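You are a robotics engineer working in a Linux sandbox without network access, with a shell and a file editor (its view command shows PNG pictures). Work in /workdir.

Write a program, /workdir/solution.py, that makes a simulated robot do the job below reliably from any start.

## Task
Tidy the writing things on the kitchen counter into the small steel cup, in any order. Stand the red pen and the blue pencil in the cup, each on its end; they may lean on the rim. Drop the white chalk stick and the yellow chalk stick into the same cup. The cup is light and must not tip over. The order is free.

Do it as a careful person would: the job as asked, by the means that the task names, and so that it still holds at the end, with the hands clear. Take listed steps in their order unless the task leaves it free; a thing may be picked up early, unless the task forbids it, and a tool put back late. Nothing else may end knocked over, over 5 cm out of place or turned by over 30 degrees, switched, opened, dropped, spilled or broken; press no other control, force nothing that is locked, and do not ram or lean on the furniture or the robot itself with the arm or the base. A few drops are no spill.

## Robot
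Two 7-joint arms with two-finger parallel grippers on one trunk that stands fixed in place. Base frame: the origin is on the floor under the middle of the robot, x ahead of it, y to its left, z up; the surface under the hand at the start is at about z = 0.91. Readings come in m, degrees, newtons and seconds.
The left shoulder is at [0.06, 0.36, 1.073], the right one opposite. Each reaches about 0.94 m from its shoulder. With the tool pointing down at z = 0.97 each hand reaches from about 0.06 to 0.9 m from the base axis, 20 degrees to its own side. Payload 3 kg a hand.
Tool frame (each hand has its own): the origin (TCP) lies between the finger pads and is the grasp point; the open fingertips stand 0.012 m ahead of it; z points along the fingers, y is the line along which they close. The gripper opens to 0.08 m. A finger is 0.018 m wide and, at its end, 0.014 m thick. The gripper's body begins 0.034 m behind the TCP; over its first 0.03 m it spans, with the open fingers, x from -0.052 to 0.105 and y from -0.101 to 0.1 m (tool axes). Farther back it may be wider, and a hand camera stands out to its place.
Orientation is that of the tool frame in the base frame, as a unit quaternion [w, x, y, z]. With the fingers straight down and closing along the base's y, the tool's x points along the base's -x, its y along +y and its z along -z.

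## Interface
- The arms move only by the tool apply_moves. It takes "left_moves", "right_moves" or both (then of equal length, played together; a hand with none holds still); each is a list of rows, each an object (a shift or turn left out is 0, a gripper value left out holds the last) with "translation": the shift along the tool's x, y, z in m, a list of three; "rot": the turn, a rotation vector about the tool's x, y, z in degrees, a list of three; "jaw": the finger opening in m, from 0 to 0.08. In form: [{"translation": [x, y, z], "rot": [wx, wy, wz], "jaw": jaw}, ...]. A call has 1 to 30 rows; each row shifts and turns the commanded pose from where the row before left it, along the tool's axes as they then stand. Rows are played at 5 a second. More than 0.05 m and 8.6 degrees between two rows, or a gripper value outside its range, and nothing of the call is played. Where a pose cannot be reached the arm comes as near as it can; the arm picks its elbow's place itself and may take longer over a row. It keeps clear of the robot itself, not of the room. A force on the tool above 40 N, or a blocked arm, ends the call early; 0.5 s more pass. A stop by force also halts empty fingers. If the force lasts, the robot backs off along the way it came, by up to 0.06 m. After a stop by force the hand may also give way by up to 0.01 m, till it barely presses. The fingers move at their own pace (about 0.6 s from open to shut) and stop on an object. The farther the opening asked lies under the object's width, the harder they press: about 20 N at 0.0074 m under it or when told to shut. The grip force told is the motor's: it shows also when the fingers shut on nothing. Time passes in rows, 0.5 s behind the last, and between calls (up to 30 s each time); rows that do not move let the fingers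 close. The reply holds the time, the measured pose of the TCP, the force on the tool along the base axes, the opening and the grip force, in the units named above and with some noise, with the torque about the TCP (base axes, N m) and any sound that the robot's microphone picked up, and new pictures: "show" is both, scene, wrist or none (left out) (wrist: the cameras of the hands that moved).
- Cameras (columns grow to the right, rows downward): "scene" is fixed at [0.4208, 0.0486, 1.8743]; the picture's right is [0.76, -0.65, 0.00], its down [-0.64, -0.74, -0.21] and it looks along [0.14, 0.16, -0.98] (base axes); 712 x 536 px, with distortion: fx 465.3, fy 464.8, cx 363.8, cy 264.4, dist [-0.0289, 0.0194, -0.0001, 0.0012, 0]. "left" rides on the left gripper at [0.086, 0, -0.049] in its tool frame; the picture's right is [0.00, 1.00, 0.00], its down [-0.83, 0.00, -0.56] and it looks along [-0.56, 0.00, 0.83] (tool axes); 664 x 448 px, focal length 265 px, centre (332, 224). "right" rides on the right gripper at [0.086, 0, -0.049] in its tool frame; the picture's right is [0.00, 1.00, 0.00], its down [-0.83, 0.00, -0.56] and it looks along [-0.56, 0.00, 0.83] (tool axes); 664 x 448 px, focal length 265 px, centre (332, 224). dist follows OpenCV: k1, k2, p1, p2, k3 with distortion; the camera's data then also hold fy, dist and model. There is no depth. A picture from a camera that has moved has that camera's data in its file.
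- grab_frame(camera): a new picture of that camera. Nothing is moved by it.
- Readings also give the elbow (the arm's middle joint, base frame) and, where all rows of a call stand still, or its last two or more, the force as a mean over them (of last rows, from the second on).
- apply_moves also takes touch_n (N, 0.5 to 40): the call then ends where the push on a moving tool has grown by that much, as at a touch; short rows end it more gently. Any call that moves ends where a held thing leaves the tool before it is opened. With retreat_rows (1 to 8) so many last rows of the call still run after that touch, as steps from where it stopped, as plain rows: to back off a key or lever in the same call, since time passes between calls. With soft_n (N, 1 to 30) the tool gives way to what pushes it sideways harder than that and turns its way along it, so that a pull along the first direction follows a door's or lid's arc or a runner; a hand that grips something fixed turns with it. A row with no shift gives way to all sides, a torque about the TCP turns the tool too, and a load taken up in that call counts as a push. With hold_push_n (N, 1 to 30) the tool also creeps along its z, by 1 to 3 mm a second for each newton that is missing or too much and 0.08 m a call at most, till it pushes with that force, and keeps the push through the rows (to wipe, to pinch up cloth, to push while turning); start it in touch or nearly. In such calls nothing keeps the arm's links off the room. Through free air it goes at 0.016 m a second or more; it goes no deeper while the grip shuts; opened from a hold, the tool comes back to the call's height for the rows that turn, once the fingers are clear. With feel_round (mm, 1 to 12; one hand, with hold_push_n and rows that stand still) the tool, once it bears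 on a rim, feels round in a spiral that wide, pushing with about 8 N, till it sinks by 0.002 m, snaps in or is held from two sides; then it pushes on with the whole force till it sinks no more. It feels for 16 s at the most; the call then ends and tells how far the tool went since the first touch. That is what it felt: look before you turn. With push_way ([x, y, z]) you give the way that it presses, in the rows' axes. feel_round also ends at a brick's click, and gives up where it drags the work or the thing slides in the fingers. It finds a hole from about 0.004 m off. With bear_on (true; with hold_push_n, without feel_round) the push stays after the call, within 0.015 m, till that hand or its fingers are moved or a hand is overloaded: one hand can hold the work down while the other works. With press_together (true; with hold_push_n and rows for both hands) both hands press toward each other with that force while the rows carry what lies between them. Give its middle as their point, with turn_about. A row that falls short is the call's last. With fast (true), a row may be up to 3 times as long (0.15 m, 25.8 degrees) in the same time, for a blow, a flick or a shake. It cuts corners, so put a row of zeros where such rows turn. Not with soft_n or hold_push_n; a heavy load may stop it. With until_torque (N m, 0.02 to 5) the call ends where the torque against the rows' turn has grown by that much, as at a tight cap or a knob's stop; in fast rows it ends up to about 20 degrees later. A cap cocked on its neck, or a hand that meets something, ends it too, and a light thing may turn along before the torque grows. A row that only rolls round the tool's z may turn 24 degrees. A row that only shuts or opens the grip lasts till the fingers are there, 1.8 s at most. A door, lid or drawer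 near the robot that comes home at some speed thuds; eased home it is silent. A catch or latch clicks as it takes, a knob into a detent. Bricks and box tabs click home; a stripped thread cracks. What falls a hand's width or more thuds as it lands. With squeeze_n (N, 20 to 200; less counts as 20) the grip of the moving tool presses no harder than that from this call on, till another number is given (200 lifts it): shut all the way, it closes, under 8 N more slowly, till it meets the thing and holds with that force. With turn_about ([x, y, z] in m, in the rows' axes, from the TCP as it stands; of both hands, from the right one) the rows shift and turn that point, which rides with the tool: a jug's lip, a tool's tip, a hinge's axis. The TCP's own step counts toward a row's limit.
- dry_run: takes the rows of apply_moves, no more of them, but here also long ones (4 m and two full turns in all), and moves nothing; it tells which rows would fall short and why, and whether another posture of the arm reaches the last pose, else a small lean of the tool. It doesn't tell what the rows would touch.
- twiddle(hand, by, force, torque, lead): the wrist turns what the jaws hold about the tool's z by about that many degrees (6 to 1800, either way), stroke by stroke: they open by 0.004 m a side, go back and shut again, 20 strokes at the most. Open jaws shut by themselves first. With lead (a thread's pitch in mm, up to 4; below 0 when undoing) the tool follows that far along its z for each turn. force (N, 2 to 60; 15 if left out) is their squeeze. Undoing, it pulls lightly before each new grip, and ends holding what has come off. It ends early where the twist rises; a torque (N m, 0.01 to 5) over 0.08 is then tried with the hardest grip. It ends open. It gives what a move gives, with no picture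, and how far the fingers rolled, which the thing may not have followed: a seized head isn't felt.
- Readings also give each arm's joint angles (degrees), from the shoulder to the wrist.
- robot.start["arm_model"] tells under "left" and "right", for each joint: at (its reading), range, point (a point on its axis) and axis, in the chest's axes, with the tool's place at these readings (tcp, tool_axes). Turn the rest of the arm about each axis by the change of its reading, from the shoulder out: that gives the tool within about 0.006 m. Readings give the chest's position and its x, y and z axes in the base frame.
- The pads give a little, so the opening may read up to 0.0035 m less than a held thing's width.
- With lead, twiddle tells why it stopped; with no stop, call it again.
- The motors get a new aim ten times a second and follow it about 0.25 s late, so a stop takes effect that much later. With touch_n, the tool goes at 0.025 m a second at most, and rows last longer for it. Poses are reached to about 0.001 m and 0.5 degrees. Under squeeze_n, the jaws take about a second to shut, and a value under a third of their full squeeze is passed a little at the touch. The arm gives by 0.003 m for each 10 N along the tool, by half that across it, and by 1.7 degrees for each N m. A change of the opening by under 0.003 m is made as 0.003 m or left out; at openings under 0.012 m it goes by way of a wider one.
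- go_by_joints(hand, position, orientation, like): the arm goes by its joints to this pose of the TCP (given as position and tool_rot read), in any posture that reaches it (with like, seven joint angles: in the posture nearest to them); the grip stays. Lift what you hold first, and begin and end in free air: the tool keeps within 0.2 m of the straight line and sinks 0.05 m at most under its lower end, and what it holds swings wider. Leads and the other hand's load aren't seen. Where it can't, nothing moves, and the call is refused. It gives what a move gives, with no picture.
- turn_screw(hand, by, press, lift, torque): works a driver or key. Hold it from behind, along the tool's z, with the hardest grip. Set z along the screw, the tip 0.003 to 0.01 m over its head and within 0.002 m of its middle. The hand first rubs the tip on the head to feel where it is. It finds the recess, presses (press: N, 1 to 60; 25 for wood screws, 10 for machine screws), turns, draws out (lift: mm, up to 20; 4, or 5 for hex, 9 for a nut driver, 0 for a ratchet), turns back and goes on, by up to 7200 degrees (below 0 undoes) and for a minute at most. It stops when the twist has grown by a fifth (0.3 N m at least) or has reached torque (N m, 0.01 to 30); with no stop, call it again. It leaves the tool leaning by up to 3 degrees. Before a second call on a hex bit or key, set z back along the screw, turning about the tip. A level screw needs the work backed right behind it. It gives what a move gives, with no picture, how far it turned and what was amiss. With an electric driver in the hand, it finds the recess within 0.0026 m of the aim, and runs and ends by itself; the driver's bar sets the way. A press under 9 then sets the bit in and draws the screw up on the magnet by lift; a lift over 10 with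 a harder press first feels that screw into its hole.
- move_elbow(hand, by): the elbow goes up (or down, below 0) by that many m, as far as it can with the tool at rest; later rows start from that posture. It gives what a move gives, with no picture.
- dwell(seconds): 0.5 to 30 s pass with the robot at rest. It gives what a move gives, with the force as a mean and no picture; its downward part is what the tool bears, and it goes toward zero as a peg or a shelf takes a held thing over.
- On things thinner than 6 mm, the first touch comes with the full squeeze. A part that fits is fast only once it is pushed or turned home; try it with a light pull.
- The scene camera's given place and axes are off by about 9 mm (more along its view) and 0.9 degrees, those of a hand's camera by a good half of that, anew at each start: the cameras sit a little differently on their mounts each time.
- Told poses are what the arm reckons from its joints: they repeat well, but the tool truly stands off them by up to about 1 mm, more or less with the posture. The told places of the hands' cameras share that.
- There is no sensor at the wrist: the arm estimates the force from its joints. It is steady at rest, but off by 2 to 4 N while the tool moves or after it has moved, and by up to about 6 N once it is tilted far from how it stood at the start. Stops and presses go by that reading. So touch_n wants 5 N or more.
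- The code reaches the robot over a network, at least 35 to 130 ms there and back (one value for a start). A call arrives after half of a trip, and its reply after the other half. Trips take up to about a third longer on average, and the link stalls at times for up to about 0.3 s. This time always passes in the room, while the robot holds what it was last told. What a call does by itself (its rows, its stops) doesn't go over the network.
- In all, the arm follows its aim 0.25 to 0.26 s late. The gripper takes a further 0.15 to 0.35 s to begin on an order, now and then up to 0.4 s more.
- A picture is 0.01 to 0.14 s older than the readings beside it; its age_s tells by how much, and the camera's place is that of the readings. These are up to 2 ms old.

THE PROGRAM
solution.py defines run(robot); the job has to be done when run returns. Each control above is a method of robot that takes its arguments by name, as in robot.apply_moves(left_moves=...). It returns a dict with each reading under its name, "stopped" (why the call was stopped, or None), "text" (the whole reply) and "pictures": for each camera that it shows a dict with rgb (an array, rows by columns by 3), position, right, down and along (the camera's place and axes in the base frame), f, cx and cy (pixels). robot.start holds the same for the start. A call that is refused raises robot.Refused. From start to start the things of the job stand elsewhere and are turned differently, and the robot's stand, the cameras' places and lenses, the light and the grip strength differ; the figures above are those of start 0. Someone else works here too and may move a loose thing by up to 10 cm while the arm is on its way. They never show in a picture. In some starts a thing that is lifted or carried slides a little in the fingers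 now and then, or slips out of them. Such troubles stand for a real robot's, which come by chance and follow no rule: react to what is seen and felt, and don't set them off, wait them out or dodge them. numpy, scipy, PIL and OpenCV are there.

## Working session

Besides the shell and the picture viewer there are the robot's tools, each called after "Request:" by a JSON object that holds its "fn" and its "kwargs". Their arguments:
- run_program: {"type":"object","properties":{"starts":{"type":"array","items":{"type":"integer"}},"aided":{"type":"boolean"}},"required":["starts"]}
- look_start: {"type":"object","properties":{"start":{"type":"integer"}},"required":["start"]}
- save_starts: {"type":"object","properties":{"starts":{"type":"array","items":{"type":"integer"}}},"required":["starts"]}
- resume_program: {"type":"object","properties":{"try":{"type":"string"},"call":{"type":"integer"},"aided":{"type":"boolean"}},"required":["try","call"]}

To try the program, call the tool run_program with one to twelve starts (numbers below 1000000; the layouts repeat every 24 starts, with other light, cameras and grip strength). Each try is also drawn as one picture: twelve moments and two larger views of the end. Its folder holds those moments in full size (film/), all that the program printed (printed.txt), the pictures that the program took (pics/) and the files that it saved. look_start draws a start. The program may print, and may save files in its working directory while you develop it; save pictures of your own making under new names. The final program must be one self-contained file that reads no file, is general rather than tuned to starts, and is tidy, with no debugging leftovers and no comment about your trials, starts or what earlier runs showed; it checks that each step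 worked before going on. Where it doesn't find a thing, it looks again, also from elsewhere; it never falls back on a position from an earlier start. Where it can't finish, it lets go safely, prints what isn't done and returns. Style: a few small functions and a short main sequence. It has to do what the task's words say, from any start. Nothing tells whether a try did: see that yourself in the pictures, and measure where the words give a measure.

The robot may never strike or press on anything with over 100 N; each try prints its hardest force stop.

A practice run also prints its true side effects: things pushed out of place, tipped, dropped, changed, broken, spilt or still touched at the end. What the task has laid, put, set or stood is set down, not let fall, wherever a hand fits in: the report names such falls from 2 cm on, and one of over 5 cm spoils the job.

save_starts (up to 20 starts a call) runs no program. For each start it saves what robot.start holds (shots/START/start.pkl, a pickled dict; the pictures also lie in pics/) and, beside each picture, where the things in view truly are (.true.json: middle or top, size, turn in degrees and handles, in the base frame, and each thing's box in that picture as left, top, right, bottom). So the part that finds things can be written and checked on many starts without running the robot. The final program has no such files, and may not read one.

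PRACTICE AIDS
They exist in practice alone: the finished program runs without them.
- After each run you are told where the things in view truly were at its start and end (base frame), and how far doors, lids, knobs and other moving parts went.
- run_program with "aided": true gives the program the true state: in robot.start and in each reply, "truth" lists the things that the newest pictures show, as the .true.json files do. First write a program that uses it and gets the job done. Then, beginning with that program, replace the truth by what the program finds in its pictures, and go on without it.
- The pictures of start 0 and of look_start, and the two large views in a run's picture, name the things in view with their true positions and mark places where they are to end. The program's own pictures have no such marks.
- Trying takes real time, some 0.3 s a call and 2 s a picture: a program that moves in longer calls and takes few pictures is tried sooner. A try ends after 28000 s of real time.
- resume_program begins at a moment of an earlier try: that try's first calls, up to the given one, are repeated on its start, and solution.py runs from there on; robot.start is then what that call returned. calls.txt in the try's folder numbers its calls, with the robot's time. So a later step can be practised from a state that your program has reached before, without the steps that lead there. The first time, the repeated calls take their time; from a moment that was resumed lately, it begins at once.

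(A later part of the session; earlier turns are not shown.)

Request:
{"fn": "run_program", "kwargs": {"starts": [106,107,108,109,110,111,112,113,115,116,117,118]}}

```text
start 106: the program ran to its end; ended at 261 s after 106 calls; force stops 0; side effects: none; picture: runs/013_start106/film.png
truly, at the start (base frame, m): pen middle [0.677, 0.179, 0.915], turned -39.0 degrees; grinder cup top [0.623, 0.022, 0.914], turned 158.0 degrees; pencil middle [0.477, -0.262, 0.914], turned -108.0 degrees; chalk stick middle [0.519, -0.079, 0.915], turned 142.0 degrees; grounds cup middle [0.623, 0.022, 0.948], turned 158.0 degrees; chalk stick middle [0.657, -0.324, 0.915], turned 135.0 degrees; teaspoon middle [0.7, -0.471, 0.914], turned -90.0 degrees
truly, at the end (base frame, m): pen middle [0.641, 0.016, 0.97], turned -153.0 degrees; grinder cup top [0.623, 0.022, 0.914], turned 158.0 degrees; pencil middle [0.648, 0.029, 0.98], turned -154.0 degrees; chalk stick middle [0.616, 0.026, 0.948], turned -164.0 degrees; grounds cup middle [0.623, 0.022, 0.948], turned 158.0 degrees; chalk stick middle [0.628, 0.037, 0.949], turned 106.0 degrees
truly, parts that move: kitchen towel drawer slides from 0 (shut) to 413 (open) mm: -0 at the start, -0 to -0 on the way, -0 at the end; silverware drawer slides from 0 (shut) to 413 (open) mm: 0 at the start, 0 to 0 on the way, 0 at the end
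Looking again: the blue pencil is not where it was.
The pen, the pencil and both chalk sticks are in the cup.

start 107: the program ran to its end; ended at 251 s after 106 calls; force stops 0; side effects: none; picture: runs/013_start107/film.png
truly, at the start (base frame, m): pen middle [0.55, 0.181, 0.915], turned -156.0 degrees; grinder cup top [0.766, -0.163, 0.914], turned 58.0 degrees; pencil middle [0.499, -0.209, 0.914], turned 150.0 degrees; chalk stick middle [0.668, 0.108, 0.915], turned -54.0 degrees; grounds cup middle [0.766, -0.163, 0.948], turned 58.0 degrees; chalk stick middle [0.528, -0.476, 0.915], turned -74.0 degrees; teaspoon middle [0.7, -0.473, 0.914], turned -90.0 degrees
truly, at the end (base frame, m): pen middle [0.78, -0.166, 0.968], turned 173.0 degrees; grinder cup top [0.766, -0.163, 0.914], turned 58.0 degrees; pencil middle [0.79, -0.153, 0.98], turned -178.0 degrees; chalk stick middle [0.759, -0.182, 0.948], turned -152.0 degrees; grounds cup middle [0.766, -0.163, 0.948], turned 58.0 degrees; chalk stick middle [0.772, -0.183, 0.948], turned -20.0 degrees
truly, parts that move: kitchen towel drawer slides from 0 (shut) to 413 (open) mm: -0 at the start, -0 to -0 on the way, -0 at the end; silverware drawer slides from 0 (shut) to 413 (open) mm: 0 at the start, 0 to 0 on the way, 0 at the end
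Looking again: the stick slipped out of the left hand.
The pen, the pencil and both chalk sticks are in the cup.

start 108: the program ran to its end; ended at 466 s after 182 calls; force stops 0; side effects: none; picture: runs/013_start108/film.png
truly, at the start (base frame, m): pen middle [0.615, 0.051, 0.915], turned -125.0 degrees; pencil middle [0.58, -0.203, 0.914], turned -131.0 degrees; chalk stick middle [0.75, -0.18, 0.915], turned -15.0 degrees; grounds cup middle [0.782, -0.07, 0.948], turned 134.0 degrees; chalk stick middle [0.47, -0.283, 0.915], turned -53.0 degrees; teaspoon middle [0.7, -0.44, 0.914], turned -90.0 degrees
truly, at the end (base frame, m): pen middle [0.798, -0.078, 0.968], turned -172.0 degrees; grinder cup top [0.782, -0.07, 0.914], turned 134.0 degrees; pencil middle [0.807, -0.067, 0.98], turned -169.0 degrees; chalk stick middle [0.783, -0.051, 0.947], turned 87.0 degrees; grounds cup middle [0.782, -0.07, 0.948], turned 134.0 degrees; chalk stick middle [0.777, -0.064, 0.952], turned -153.0 degrees
truly, parts that move: kitchen towel drawer slides from 0 (shut) to 413 (open) mm: -0 at the start, -0 to -0 on the way, -0 at the end; silverware drawer slides from 0 (shut) to 413 (open) mm: 0 at the start, 0 to 0 on the way, 0 at the end
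The pen, the pencil and both chalk sticks are in the cup.

start 109: the program ran to its end; ended at 240 s after 96 calls; force stops 0; side effects: none; picture: runs/013_start109/film.png
truly, at the start (base frame, m): pen middle [0.726, 0.07, 0.915], turned 64.0 degrees; grinder cup top [0.764, -0.171, 0.914], turned 103.0 degrees; pencil middle [0.711, -0.561, 0.914], turned 155.0 degrees; chalk stick middle [0.55, 0.115, 0.915], turned 118.0 degrees; grounds cup middle [0.764, -0.171, 0.948], turned 103.0 degrees; chalk stick middle [0.598, -0.072, 0.915], turned -179.0 degrees; teaspoon middle [0.7, -0.45, 0.914], turned -90.0 degrees
truly, at the end (base frame, m): pen middle [0.779, -0.174, 0.969], turned -20.0 degrees; grinder cup top [0.764, -0.172, 0.914], turned 103.0 degrees; pencil middle [0.793, -0.171, 0.982], turned -23.0 degrees; chalk stick middle [0.763, -0.189, 0.945], turned 83.0 degrees; grounds cup middle [0.764, -0.172, 0.948], turned 103.0 degrees; chalk stick middle [0.756, -0.178, 0.952], turned -15.0 degrees
truly, parts that move: kitchen towel drawer slides from 0 (shut) to 413 (open) mm: -0 at the start, -0 to -0 on the way, -0 at the end; silverware drawer slides from 0 (shut) to 413 (open) mm: 0 at the start, 0 to 0 on the way, 0 at the end
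The pen, the pencil and both chalk sticks are in the cup.

start 110: the program ran to its end; ended at 305 s after 126 calls; force stops 0; side effects: none; picture: runs/013_start110/film.png
truly, at the start (base frame, m): pen middle [0.692, 0.145, 0.915], turned -28.0 degrees; grinder cup top [0.533, 0.14, 0.914], turned -54.0 degrees; pencil middle [0.674, -0.166, 0.914], turned -107.0 degrees; chalk stick middle [0.541, 0.278, 0.915], turned -1.0 degrees; grounds cup middle [0.533, 0.14, 0.948], turned -54.0 degrees; chalk stick middle [0.431, 0.097, 0.915], turned -130.0 degrees
truly, at the end (base frame, m): pen middle [0.543, 0.148, 0.97], turned 14.0 degrees; grinder cup top [0.53, 0.14, 0.914], turned -47.0 degrees; pencil middle [0.552, 0.158, 0.983], turned 13.0 degrees; chalk stick middle [0.536, 0.123, 0.947], turned -72.0 degrees; grounds cup middle [0.53, 0.14, 0.948], turned -47.0 degrees; chalk stick middle [0.531, 0.134, 0.952], turned -1.0 degrees
truly, parts that move: kitchen towel drawer slides from 0 (shut) to 413 (open) mm: -0 at the start, -0 to -0 on the way, -0 at the end; silverware drawer slides from 0 (shut) to 413 (open) mm: 0 at the start, 0 to 0 on the way, 0 at the end
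Looking again: the blue pencil is not where it was.
Looking again: the left arm stopped short: stopped in row 3 (left hand): the force on the tool changed by as much as was asked; the commanded pose now lies on the row's line, as far along as the tool got.
The pen, the pencil and both chalk sticks are in the cup.

start 111: the program ran to its end; ended at 256 s after 105 calls; force stops 0; side effects: none; picture: runs/013_start111/film.png
truly, at the start (base frame, m): pen middle [0.755, 0.262, 0.915], turned 129.0 degrees; grinder cup top [0.773, -0.106, 0.914], turned -56.0 degrees; pencil middle [0.563, -0.191, 0.914], turned -38.0 degrees; chalk stick middle [0.594, -0.091, 0.915], turned 113.0 degrees; grounds cup middle [0.773, -0.106, 0.948], turned -56.0 degrees; chalk stick middle [0.666, 0.047, 0.915], turned -23.0 degrees; teaspoon middle [0.66, -0.3, 0.914], turned -90.0 degrees
truly, at the end (base frame, m): pen middle [0.785, -0.093, 0.971], turned 10.0 degrees; grinder cup top [0.773, -0.106, 0.914], turned -56.0 degrees; pencil middle [0.797, -0.098, 0.979], turned -165.0 degrees; chalk stick middle [0.772, -0.116, 0.949], turned 150.0 degrees; grounds cup middle [0.773, -0.106, 0.948], turned -56.0 degrees; chalk stick middle [0.786, -0.109, 0.95], turned 94.0 degrees
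truly, parts that move: kitchen towel drawer slides from 0 (shut) to 413 (open) mm: -0 at the start, -0 to -0 on the way, -0 at the end; silverware drawer slides from 0 (shut) to 413 (open) mm: 0 at the start, 0 to 0 on the way, 0 at the end
Looking again: the blue pencil is not where it was.
The pen, the pencil and both chalk sticks are in the cup.

start 112: the program ran to its end; ended at 287 s after 118 calls; force stops 0; side effects: none; picture: runs/013_start112/film.png
truly, at the start (base frame, m): pen middle [0.511, 0.196, 0.915], turned -82.0 degrees; grinder cup top [0.756, -0.356, 0.914], turned -73.0 degrees; pencil middle [0.532, -0.531, 0.914], turned -57.0 degrees; chalk stick middle [0.819, -0.123, 0.915], turned 15.0 degrees; grounds cup middle [0.756, -0.356, 0.948], turned -73.0 degrees; chalk stick middle [0.634, -0.214, 0.915], turned -22.0 degrees; teaspoon middle [0.7, -0.449, 0.914], turned -90.0 degrees
truly, at the end (base frame, m): pen middle [0.771, -0.367, 0.97], turned -178.0 degrees; grinder cup top [0.756, -0.356, 0.914], turned -73.0 degrees; pencil middle [0.785, -0.352, 0.983], turned -18.0 degrees; chalk stick middle [0.748, -0.366, 0.958], turned 40.0 degrees; grounds cup middle [0.756, -0.356, 0.948], turned -73.0 degrees; chalk stick middle [0.748, -0.344, 0.947], turned 162.0 degrees
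truly, parts that move: kitchen towel drawer slides from 0 (shut) to 413 (open) mm: -0 at the start, -0 to -0 on the way, -0 at the end; silverware drawer slides from 0 (shut) to 413 (open) mm: 0 at the start, 0 to 0 on the way, 0 at the end
Looking again: the stick slipped out of the right hand.
Looking again: the stick slipped out of the right hand.
The pen, the pencil and both chalk sticks are in the cup.

start 113: the program ran to its end; ended at 290 s after 125 calls; force stops 0; side effects: none; picture: runs/013_start113/film.png
truly, at the start (base frame, m): pen middle [0.635, 0.066, 0.915], turned -5.0 degrees; grinder cup top [0.542, 0.198, 0.914], turned -89.0 degrees; pencil middle [0.452, -0.213, 0.914], turned 119.0 degrees; chalk stick middle [0.627, 0.244, 0.915], turned 10.0 degrees; grounds cup middle [0.542, 0.198, 0.948], turned -89.0 degrees; chalk stick middle [0.458, -0.081, 0.915], turned -35.0 degrees; teaspoon middle [0.597, -0.3, 0.914], turned -90.0 degrees
truly, at the end (base frame, m): pen middle [0.551, 0.13, 0.971], turned 25.0 degrees; grinder cup top [0.533, 0.137, 0.914], turned -89.0 degrees; pencil middle [0.556, 0.144, 0.979], turned -162.0 degrees; chalk stick middle [0.53, 0.146, 0.955], turned 90.0 degrees; grounds cup middle [0.533, 0.137, 0.948], turned -89.0 degrees; chalk stick middle [0.533, 0.141, 0.94], turned -90.0 degrees
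truly, parts that move: kitchen towel drawer slides from 0 (shut) to 413 (open) mm: -0 at the start, -0 to -0 on the way, -0 at the end
Looking again: the stick slipped out of the left hand.
The pen, the pencil and both chalk sticks are in the cup.

start 115: the program ran to its end; ended at 388 s after 153 calls; force stops 0; side effects: none; picture: runs/013_start115/film.png
truly, at the start (base frame, m): pen middle [0.707, -0.019, 0.915], turned -175.0 degrees; grinder cup top [0.903, -0.212, 0.914], turned -150.0 degrees; pencil middle [0.659, -0.368, 0.914], turned -167.0 degrees; chalk stick middle [0.933, 0.055, 0.915], turned -56.0 degrees; grounds cup middle [0.903, -0.212, 0.948], turned -150.0 degrees; chalk stick middle [0.743, 0.039, 0.915], turned -64.0 degrees; teaspoon middle [0.817, -0.3, 0.914], turned -90.0 degrees
truly, at the end (base frame, m): pen middle [0.917, -0.223, 0.971], turned 1.0 degrees; grinder cup top [0.903, -0.212, 0.914], turned -150.0 degrees; pencil middle [0.928, -0.213, 0.979], turned 176.0 degrees; chalk stick middle [0.915, -0.195, 0.948], turned 2.0 degrees; grounds cup middle [0.903, -0.212, 0.948], turned -150.0 degrees; chalk stick middle [0.906, -0.207, 0.94], turned 113.0 degrees
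truly, parts that move: kitchen towel drawer slides from 0 (shut) to 413 (open) mm: -0 at the start, -0 to -0 on the way, -0 at the end; silverware drawer slides from 0 (shut) to 413 (open) mm: 0 at the start, 0 to 0 on the way, 0 at the end
Looking again: the stick slipped out of the right hand.
Looking again: the stick slipped out of the right hand.
Looking again: the stick slipped out of the right hand.
The pen, the pencil and both chalk sticks are in the cup.

start 116: the program ran to its end; ended at 274 s after 110 calls; force stops 0; side effects: none; picture: runs/013_start116/film.png
truly, at the start (base frame, m): pen middle [0.725, 0.275, 0.915], turned 174.0 degrees; grinder cup top [0.773, 0.193, 0.914], turned 102.0 degrees; pencil middle [0.624, -0.26, 0.914], turned -46.0 degrees; chalk stick middle [0.753, 0.004, 0.915], turned -120.0 degrees; grounds cup middle [0.773, 0.193, 0.948], turned 102.0 degrees; chalk stick middle [0.674, -0.088, 0.915], turned -25.0 degrees
truly, at the end (base frame, m): pen middle [0.789, 0.191, 0.968], turned -30.0 degrees; grinder cup top [0.773, 0.193, 0.914], turned 102.0 degrees; pencil middle [0.795, 0.179, 0.981], turned -29.0 degrees; chalk stick middle [0.759, 0.194, 0.95], turned 127.0 degrees; grounds cup middle [0.773, 0.193, 0.948], turned 102.0 degrees; chalk stick middle [0.773, 0.172, 0.948], turned 86.0 degrees
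truly, parts that move: kitchen towel drawer slides from 0 (shut) to 413 (open) mm: -0 at the start, -0 to -0 on the way, -0 at the end; silverware drawer slides from 0 (shut) to 413 (open) mm: 0 at the start, 0 to 0 on the way, 0 at the end
Looking again: the yellow chalk is not where it was.
The pen, the pencil and both chalk sticks are in the cup.

start 117: the program ran to its end; ended at 298 s after 119 calls; force stops 0; side effects: none; picture: runs/013_start117/film.png
truly, at the start (base frame, m): pen middle [0.396, 0.159, 0.915], turned -97.0 degrees; grinder cup top [0.863, -0.035, 0.914], turned 60.0 degrees; pencil middle [0.484, -0.143, 0.914], turned -114.0 degrees; chalk stick middle [0.496, 0.11, 0.915], turned -49.0 degrees; grounds cup middle [0.863, -0.035, 0.948], turned 60.0 degrees; chalk stick middle [0.391, -0.058, 0.915], turned 145.0 degrees; teaspoon middle [0.6, -0.305, 0.914], turned -90.0 degrees
truly, at the end (base frame, m): pen middle [0.876, -0.033, 0.969], turned 176.0 degrees; grinder cup top [0.864, -0.035, 0.914], turned 60.0 degrees; pencil middle [0.889, -0.042, 0.98], turned 175.0 degrees; chalk stick middle [0.867, -0.031, 0.94], turned -122.0 degrees; grounds cup middle [0.864, -0.035, 0.948], turned 60.0 degrees; chalk stick middle [0.868, -0.054, 0.948], turned 142.0 degrees
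truly, parts that move: kitchen towel drawer slides from 0 (shut) to 413 (open) mm: -0 at the start, -0 to -0 on the way, -0 at the end; silverware drawer slides from 0 (shut) to 413 (open) mm: 0 at the start, 0 to 0 on the way, 0 at the end
Looking again: the stick slipped out of the left hand.
Looking again: the stick slipped out of the left hand.
The pen, the pencil and both chalk sticks are in the cup.

start 118: the program ran to its end; ended at 269 s after 108 calls; force stops 0; side effects: none; picture: runs/013_start118/film.png
truly, at the start (base frame, m): pen middle [0.563, 0.264, 0.915], turned 40.0 degrees; grinder cup top [0.777, 0.028, 0.914], turned 157.0 degrees; pencil middle [0.65, 0.04, 0.914], turned -75.0 degrees; chalk stick middle [0.727, -0.074, 0.915], turned 117.0 degrees; grounds cup middle [0.777, 0.028, 0.948], turned 157.0 degrees; chalk stick middle [0.774, -0.126, 0.915], turned 92.0 degrees; teaspoon middle [0.7, -0.237, 0.914], turned -90.0 degrees
truly, at the end (base frame, m): pen middle [0.795, 0.023, 0.97], turned 18.0 degrees; grinder cup top [0.777, 0.028, 0.914], turned 157.0 degrees; pencil middle [0.802, 0.033, 0.979], turned -163.0 degrees; chalk stick middle [0.769, 0.037, 0.961], turned -131.0 degrees; grounds cup middle [0.777, 0.028, 0.948], turned 157.0 degrees; chalk stick middle [0.772, 0.033, 0.95], turned -133.0 degrees
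truly, parts that move: kitchen towel drawer slides from 0 (shut) to 413 (open) mm: -0 at the start, -0 to -0 on the way, -0 at the end; silverware drawer slides from 0 (shut) to 413 (open) mm: 0 at the start, 0 to 0 on the way, 0 at the end
Looking again: the red pen is not where it was.
The pen, the pencil and both chalk sticks are in the cup.
```

```bash
cd /workdir; ls; ls runs | tail -20; cat runs/013_start113/notes.txt | cut -c1-220 | head -120
```

```text
dev
pics
runs
shots
solution.py
start0
010_start33
011_start17
011_start5
011_start8
012_start16
012_start2
012_start5
012_start8
013_start106
013_start107
013_start108
013_start109
013_start110
013_start111
013_start112
013_start113
013_start115
013_start116
013_start117
013_start118
[0 t=0] travel [0 0 0 0 0 0 0 0 0 0 0 0 0 0] gap 338 to [-32. -43.   0. 128.   0.  95. -32.]
[0 t=4] follow left err [-0.3  0.2 -0.1] 0.1 w 0.0799 ([0.7, -1.5, 2.0], 0.1) [ -4. -46. -16. 128. -12.  97. -17.]
[0 t=4] posture [ -4. -46. -16. 128. -12.  97. -17.]
[0 t=5] posture now [-31. -43.  -0. 128.  -0.  95. -31.] [0.3205 0.5201 1.2698]
[0 t=5] travel [0 0 0 0 0 0 0 0 0 0 0 0 0 0 0 0 0 0 0 0 0] gap 280 to [-32. -43.   0. 128.  -0.  95. -32.]
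[0 t=11] follow right err [-0.2  0.2 -0.2] 0.3 w 0.0799 ([0.6, -0.9, -0.3], 0.0) [  7. -49. -22. 127. -17.  99. -11.]
[0 t=11] posture [  7. -49. -22. 127. -17.  99. -11.]
[0 t=12] posture now [-31. -44.  -0. 128.  -0.  95. -31.] [ 0.3201 -0.5199  1.2697]
[1 t=14] travel [0 0 0 0 0 0 0 0 0 0 0 0 0 0 0] gap 218 to [  9. -26.  -0. 137.  -2.  60.   9.]
[1 t=18] follow left err [-0.6 -1.2 -0.3] 0.2 w 0.0799 ([1.1, -3.9, 0.1], 0.1) [-23. -30.  27. 136.  15.  62.  -4.]
[2 t=18] travel [0 0 0 0 0 0 0 0 0 0 0 0] gap 195 to [-0. 13.  7. 94. 21. 84. 63.]
[2 t=21] follow left err [-0.1  0.2 -0.2] 0.4 w 0.0799 ([0.7, -1.1, 0.8], 0.0) [-22.  15.  32.  94.  16.  83.  66.]
[3 t=21] travel [0 0 0 0 0 0 0 0 0 0 0 0 0 0 0 0 0 0 0] gap 195 to [ 16.  14.  -6.  90. -18.  92. -48.]
[3 t=26] follow left err [-0.5 -0.1  0.7] 0.3 w 0.0799 ([1.6, -2.2, -2.8], 0.1) [-26.  19.  43.  89. -29.  96. -40.]
[4 t=26] travel [0 0 0 0 0 0 0 0 0 0 0 0 0 0 0 0 0 0 0] gap 198 to [-32. -43.   0. 128.   0.  95. -32.]
[4 t=31] follow left err [0.4 0.2 0.5] 0.2 w 0.0799 ([1.0, -1.3, 0.6], 0.0) [-43. -44.   7. 128.   5.  96. -38.]
[4 t=32] travel [0 0 0 0 0 0 0 0 0 0 0 0 0 0 0] gap 218 to [  9. -27.  -0. 137.  -2.  60.   9.]
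[4 t=36] follow right err [-0.7  0.2  1. ] 0.4 w 0.0799 ([0.5, -0.5, 1.0], 0.0) [-23. -30.  27. 136.  15.  62.  -4.]
[5 t=36] travel [0 0 0 0 0 0 0 0 0 0 0 0] gap 195 to [-0. 13.  7. 94. 21. 84. 63.]
[5 t=40] follow right err [0.1 0.1 0.3] 0.2 w 0.0799 ([2.0, 0.4, 0.9], 0.0) [-22.  14.  32.  94.  16.  83.  67.]
[6 t=40] travel [0 0 0 0 0 0 0 0 0 0 0 0 0 0 0 0 0 0 0] gap 195 to [ 16.  14.  -6.  90. -18.  92. -48.]
[6 t=44] follow right err [ 0.  -0.1 -0.2] 0.4 w 0.0799 ([1.6, 1.7, -2.0], 0.0) [-24.  18.  41.  90. -28.  96. -41.]
[7 t=44] travel [0 0 0 0 0 0 0 0 0 0 0 0 0 0 0 0 0 0 0] gap 197 to [-32. -43.   0. 128.  -0.  95. -32.]
[7 t=49] follow right err [0.4 1.  1.4] 0.2 w 0.0799 ([0.8, -0.2, -0.4], 0.0) [-42. -44.   7. 128.   4.  96. -37.]
[7 t=49] error scene [-6.2  0.9  7.1] [ 0.01 -0.4   0.76] [220, 242, 234, 212, 235, 213, 249, 253, 278, 229, 246, 244]
[7 t=49] error left [-5.5 -4.9 -2.3] [-0.48 -0.24 -0.12] 
[7 t=49] error right [-1.3 -1.3  0.6] [0.02 0.06 0.09] 
[7 t=49] error scene [-5.9  0.4  7.1] [-0.02 -0.42  0.76] [208, 216, 165, 188, 171, 145, 239, 244, 275, 216, 244, 242]
[7 t=49] error left [-5.6 -4.9 -2.4] [-0.48 -0.23 -0.12] 
[7 t=49] error right [-1.2 -1.2  0.6] [0.02 0.05 0.09] 
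[8 t=49] cup [0.5424 0.1959 0.    ]
[8 t=49] lying blue pencil 0.78 [ 0.4532 -0.2133  0.914 ] 119.0
[8 t=49] lying red pen 0.88 [0.637 0.067 0.915] -4.0
[8 t=49] lying yellow chalk 0.87 [ 0.4583 -0.0811  0.915 ] -125.0
[8 t=49] lying white chalk 0.89 [0.6273 0.2418 0.915 ] -80.0
[8 t=49] MOVE white chalk left (32, 0, 0.06) 0.6 RELAY
[8 t=62] travel [0 0 0 0 0 0 0 0 0 0 0 0 0 0 0 0 0 0 0 0 0] gap 54 to [-12.   5.  14. 123.  39.  52.  77.]
[8 t=67] follow left err [ 0.3 -0.7 -0.7] 0.2 w 0.0241 ([0.9, -1.1, -1.2], 0.2) [-46.   7.  49. 123.  34.  50.  81.]
[9 t=67] hover 0.95 [-0.  2.  0.]
[9 t=69] follow left err [-0.   0.   0.2] 0.3 w 0.0241 ([0.2, -0.6, 1.4], 0.1) [-44.  18.  48. 127.  30.  37.  78.]
[9 t=70] follow left err [-0.   0.1  0.2] 0.2 w 0.0241 ([1.1, -1.6, 0.5], 0.0) [-43.  20.  48. 127.  30.  36.  78.]
[10 t=70] still white chalk 0.86 [1.  0.6]
[10 t=72] shut 0.0099 ([2.1, -2.1, 0.7], 21.2) [0.1 0.1 0.4]
[10 t=73] follow left err [-0.4 -0.7 -0.7] 0.2 w 0.0099 ([0.2, -0.6, 0.4], 20.7) [-44.  17.  48. 126.  31.  39.  79.]
[10 t=73] travel [1 3 4 4 4 4 3 2 1 1 1 1 1 0] gap 22 to [15. 25. 14. 97. 31. 48. 98.]
[10 t=77] follow left err [0.3 0.2 0.4] 0.3 w 0.0099 ([0.2, -2.8, 0.3], 21.0) [ -6.  40.  40.  96.   8.  38. 108.]
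[10 t=78] follow left err [ 0.1 -0.1  0.6] 0.3 w 0.0099 ([-0.4, -1.1, 0.2], 20.6) [ -5.  41.  39.  96.   7.  36. 108.]
[10 t=79] follow left err [ 0.4  0.2 -0.2] 0.5 w 0.0099 ([-1.6, 0.2, -0.6], 21.2) [ -5.  43.  39.  96.   8.  36. 107.]
[10 t=82] follow left err [-0.8 -0.1 -0.3] 0.2 w 0.0238 ([0.7, -0.7, -1.5], 0.0) [ -9.  31.  42.  98.  12.  44. 109.]
[10 t=82] travel [0 0 0 0 0 0 0 0 0 0 0 0 0 0 0 0 0 0 0 0 0 0 0 0 0 0 0 0 0 0] gap 89 to [-32. -43.   0. 128.   0.  95. -32.]
[10 t=90] follow left err [-0.2 -0.3 -1.5] 0.3 w 0.0238 ([1.0, -1.3, 1.1], 0.0) [-24. -44.  -5. 128.  -3.  95. -28.]
[11 t=90] cup [0.533  0.1348 0.    ]
[11 t=90] lying blue pencil 0.78 [ 0.4531 -0.213   0.914 ] 119.0
[11 t=90] lying red pen 0.88 [0.6369 0.0671 0.915 ] -4.0
[11 t=90] lying yellow chalk 0.87 [ 0.4585 -0.0812  0.915 ] -125.0
[11 t=90] lying white chalk 0.77 [ 0.681  -0.0519  0.915 ] -89.0
[11 t=90] MOVE blue pencil right (39, 0, 0.105) 0.1 
[11 t=98] travel [0 0 0 0 0 0 0 0 0 0 0 0 0 0 0 0 0 0 0] gap 93 to [ -6.  -8.   9. 137.  37.  75.  47.]
[11 t=102] follow right err [-0.2  0.9  0.4] 0.2 w 0.0218 ([3.0, 0.1, 2.2], 0.1) [-43. -12.  45. 136.  42.  80.  42.]
[12 t=102] hover 0.88 [-0.9  0.4  0. ]
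[12 t=104] follow right err [ 0.3 -0.3 -0.1] 0.3 w 0.0218 ([1.6, 0.3, 2.0], 0.0) [-42.   1.  47. 140.  39.  64.  41.]
[12 t=106] follow right err [ 0.3 -0.3  0.2] 0.3 w 0.0218 ([2.8, 0.5, 2.4], 0.0) [-42.   3.  47. 141.  39.  61.  40.]
[13 t=106] still blue pencil 0.82 [0.2 0.4]
[13 t=108] shut 0.0061 ([2.8, 0.4, 2.6], 20.6) [ 0.3 -0.4  0.2]
[13 t=109] follow right err [-0.5  0.3 -0.6] 0.0 w 0.0061 ([0.7, 0.8, 1.2], 21.1) [-42.  -1.  46. 140.  40.  66.  40.]
[13 t=109] placing -0.19 foot [-15.   2.   4.] rise [0.31 0.15 0.94]
[13 t=109] travel [0 1 0 0 0 0 0 0 0 0 0 0 0 0 0 0 1 1 0] gap 16 to [ 55.  11.  -7. 108. -18.  34.  34.]
[13 t=114] follow right err [ 0.4  1.  -1.6] 0.5 w 0.0061 ([0.2, -2.1, 0.6], 21.0) [ -4.  20.  57. 105. -44.  42.  50.]
[14 t=114] held 0.66 [[-0.0, 0.0, 1.0], [-0.0, 0.0, 1.0]] cup 0.79 [-0.1  2.4  0. ] centre [0.5374 0.1479 1.0901]
[14 t=116] follow right err [-0.  -0.4  0.7] 0.4 w 0.0061 ([-1.9, -0.9, 1.0], 21.1) [  1.  28.  55.  97. -49.  45.  50.]
[14 t=120] follow right err [ 1.1 -0.2  0.2] 0.4 w 0.0061 ([0.5, -0.5, 1.8], 20.6) [  2.  27.  49. 108. -56.  35.  59.]
[15 t=123] follow right err [-0.4 -0.3 -0.3] 0.0 w 0.0221 ([-1.5, 0.5, 0.3], 0.1) [-14.   7.  65. 117. -33.  35.  46.]
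[15 t=123] travel [0 0 0 0 0 0 0 0 0 0 0 0 0 0 0 0 0 0 0 0 0 0 0 0 0 0 0 0 0 0] gap 113 to [-32. -43.   0. 128.  -0.  95. -32.]
[15 t=131] follow right err [-0.8  0.2 -0.5] 0.1 w 0.0221 ([0.4, 0.8, 0.2], 0.1) [-14. -45. -10. 128.  -7.  96. -22.]
[16 t=131] cup [0.533  0.1349 0.    ]
[16 t=131] lying blue pencil 0.08 [0.723  0.0569 0.914 ] -7.0
[16 t=131] standing blue pencil 0.67 [[79.0, 28.0, 135.0], [-30.0, -9.0, 3.0]]
[16 t=131] lying red pen 0.88 [0.6369 0.0671 0.915 ] -4.0
[16 t=131] lying yellow chalk 0.87 [ 0.4584 -0.0813  0.915 ] -125.0
[16 t=131] lying white chalk 0.82 [ 0.6808 -0.0519  0.915 ] -90.0
[16 t=131] MOVE red pen left (32, 20, 0.105) 0.8 
[16 t=138] travel [0 0 0 0 0 0 0 0 0 0 0 0 0 0 0 0 0 0 0 0 0 1 3 4 2 0 0] gap 23 to [ 16.  46.   6.  56.  15. 104.  37.]
[16 t=145] follow left err [0.4 0.7 0.3] 0.3 w 0.0306 ([0.4, -1.9, -2.2], 0.0) [  5.  48.  27.  56.   2. 103.  43.]
[17 t=145] hover 0.85 [-0.5 -0.7  0. ]
[17 t=146] follow left err [ 0.3 -0.4 -0.3] 0.2 w 0.0306 ([3.3, 0.5, 0.4], 0.1) [ 6. 54. 25. 58.  0. 96. 41.]
[17 t=148] follow left err [-0.  -0.2  0.3] 0.5 w 0.0306 ([2.0, -0.9, -1.0], 0.0) [ 6. 54. 25. 59.  0. 94. 41.]
[18 t=148] still red pen 0.78 [0.8 0.6]
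[18 t=150] shut 0.0082 ([1.8, -1.2, -1.3], 21.0) [-0.  -0.3  0.3]
[18 t=151] STOP stopped in row 3 (left hand): the held thing left the tool; the commanded pose is now the measured one t: 150.9 left_position: [0.6734, 0.0637, 0.9506] left_tool_rot: [-0.273, -0.128, 0.953, -0.037] left_
[18 t=151] follow left err [ 0.1 -0.2 -0.6] 0.1 w 0.0 ([1.8, -2.9, -1.1], 16.8) [ 6. 53. 25. 58.  1. 97. 41.]
[18 t=154] follow left err [0.  1.  0.2] 0.1 w 0.0309 ([1.6, -2.3, -0.6], 0.0) [  6.  48.  26.  56.   2. 103.  43.]
[18 t=154] SETBACK the stick slipped out of the left hand [0.6634 0.0699 1.0261]
[18 t=154] travel [0 0 1 3 3 1 0 0 0 0 0 0 0 0 0 0 0 0 0 0 0 0 0 0 0 0 0] gap 22 to [-32. -43.   0. 128.   0.  95. -32.]
[18 t=160] follow left err [ 0.5 -1.2  0.5] 0.4 w 0.0309 ([0.6, -1.4, -1.8], 0.1) [-22. -44.  -6. 128.  -4.  96. -26.]
[19 t=160] cup [0.533  0.1349 0.    ]
[19 t=160] lying blue pencil 0.09 [0.7212 0.0755 0.914 ] 14.0
[19 t=160] standing blue pencil 0.68 [[79.0, 28.0, 133.0], [-31.0, -10.0, 3.0]]
[19 t=160] lying red pen 0.87 [0.6376 0.0553 0.915 ] 16.0
[19 t=160] lying yellow chalk 0.87 [ 0.4585 -0.0813  0.915 ] -125.0
[19 t=160] lying white chalk 0.84 [ 0.6807 -0.0525  0.915 ] -91.0
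[19 t=160] MOVE red pen left (32, 0, 0.105) 0.1 
[19 t=167] travel [0 0 0 0 0 0 0 0 0 0 0 0 0 0 0 0 0 0 0 0 0 1 3 3 1 0 0] gap 23 to [ 16.  45.   6.  56.  15. 104.  38.]
[19 t=174] follow left err [1.4 0.8 2.1] 0.4 w 0.0241 ([0.0, -0.5, -1.1], 0.0) [  6.  47.  24.  56.   4. 103.  43.]
[20 t=174] hover 0.9 [ 0.4 -1.1  0. ]
[20 t=176] follow left err [ 0.5 -0.2 -0. ] 0.2 w 0.0241 ([1.7, -0.4, -0.4], 0.1) [ 8. 54. 22. 58.  2. 96. 40.]
[20 t=177] follow left err [ 0.2 -0.1  0.2] 0.2 w 0.0241 ([2.4, -1.2, -1.8], 0.0) [ 8. 54. 22. 59.  2. 94. 40.]
[21 t=177] still red pen 0.85 [0.8 1. ]
[21 t=179] shut 0.0082 ([2.4, -1.2, -1.6], 21.4) [ 0.2 -0.1  0.2]
[21 t=180] follow left err [-0.7  0.2  0.1] 0.0 w 0.0082 ([-0.1, 0.0, -1.7], 21.5) [ 8. 53. 22. 58.  3. 97. 40.]
[21 t=180] placing 0.61 foot [ -7. -20.   4.] rise [0.33 0.09 0.94]
[21 t=180] travel [0 2 4 4 3 5 6 6 5 4 3 2 1 0] gap 17 to [ 40. -13.  -8. 135. -47.  40.  78.]
[21 t=184] follow left err [ 0.7 -0.5 -0.2] 0.4 w 0.0082 ([1.7, -1.3, 1.1], 21.5) [ 13. -14.  17. 136. -40.  36.  73.]
[22 t=184] held 0.7 [[-0.0, 0.0, -0.0], [1.0, -0.0, -1.0]] cup 0.67 [0.7 0.3 0. ] centre [0.5414 0.1181 1.0768]
[22 t=186] follow left err [-0.1  0.2  0.3] 0.3 w 0.0082 ([1.8, -2.0, -0.1], 21.1) [ 11.  -9.  16. 131. -42.  34.  72.]
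[22 t=190] follow left err [ 0.  -0.4 -0.2] 0.5 w 0.0082 ([1.7, -1.9, 2.7], 21.3) [  9.  -4.  18. 138. -57.  28.  90.]
[23 t=194] follow left err [-0.5  0.3 -0. ] 0.0 w 0.0224 ([2.8, -3.6, 0.9], 0.1) [ 17. -21.  18. 142. -38.  38.  77.]
[23 t=194] travel [0 0 0 0 0 0 0 0 0 0 0 0 0 0 0 0 0 0 0 0 0 0] gap 110 to [-32. -43.   0. 128.   0.  95. -32.]
[23 t=199] follow left err [ 0.  -0.9  1. ] 0.2 w 0.0224 ([2.5, -0.5, 0.3], 0.0) [ 18. -52. -27. 127. -22. 102.  -4.]
[23 t=199] posture [ 18. -52. -27. 127. -22. 102.  -4.]
[23 t=201] posture now [-31. -44.  -0. 128.  -0.  95. -32.] [0.32   0.5199 1.2704]
```

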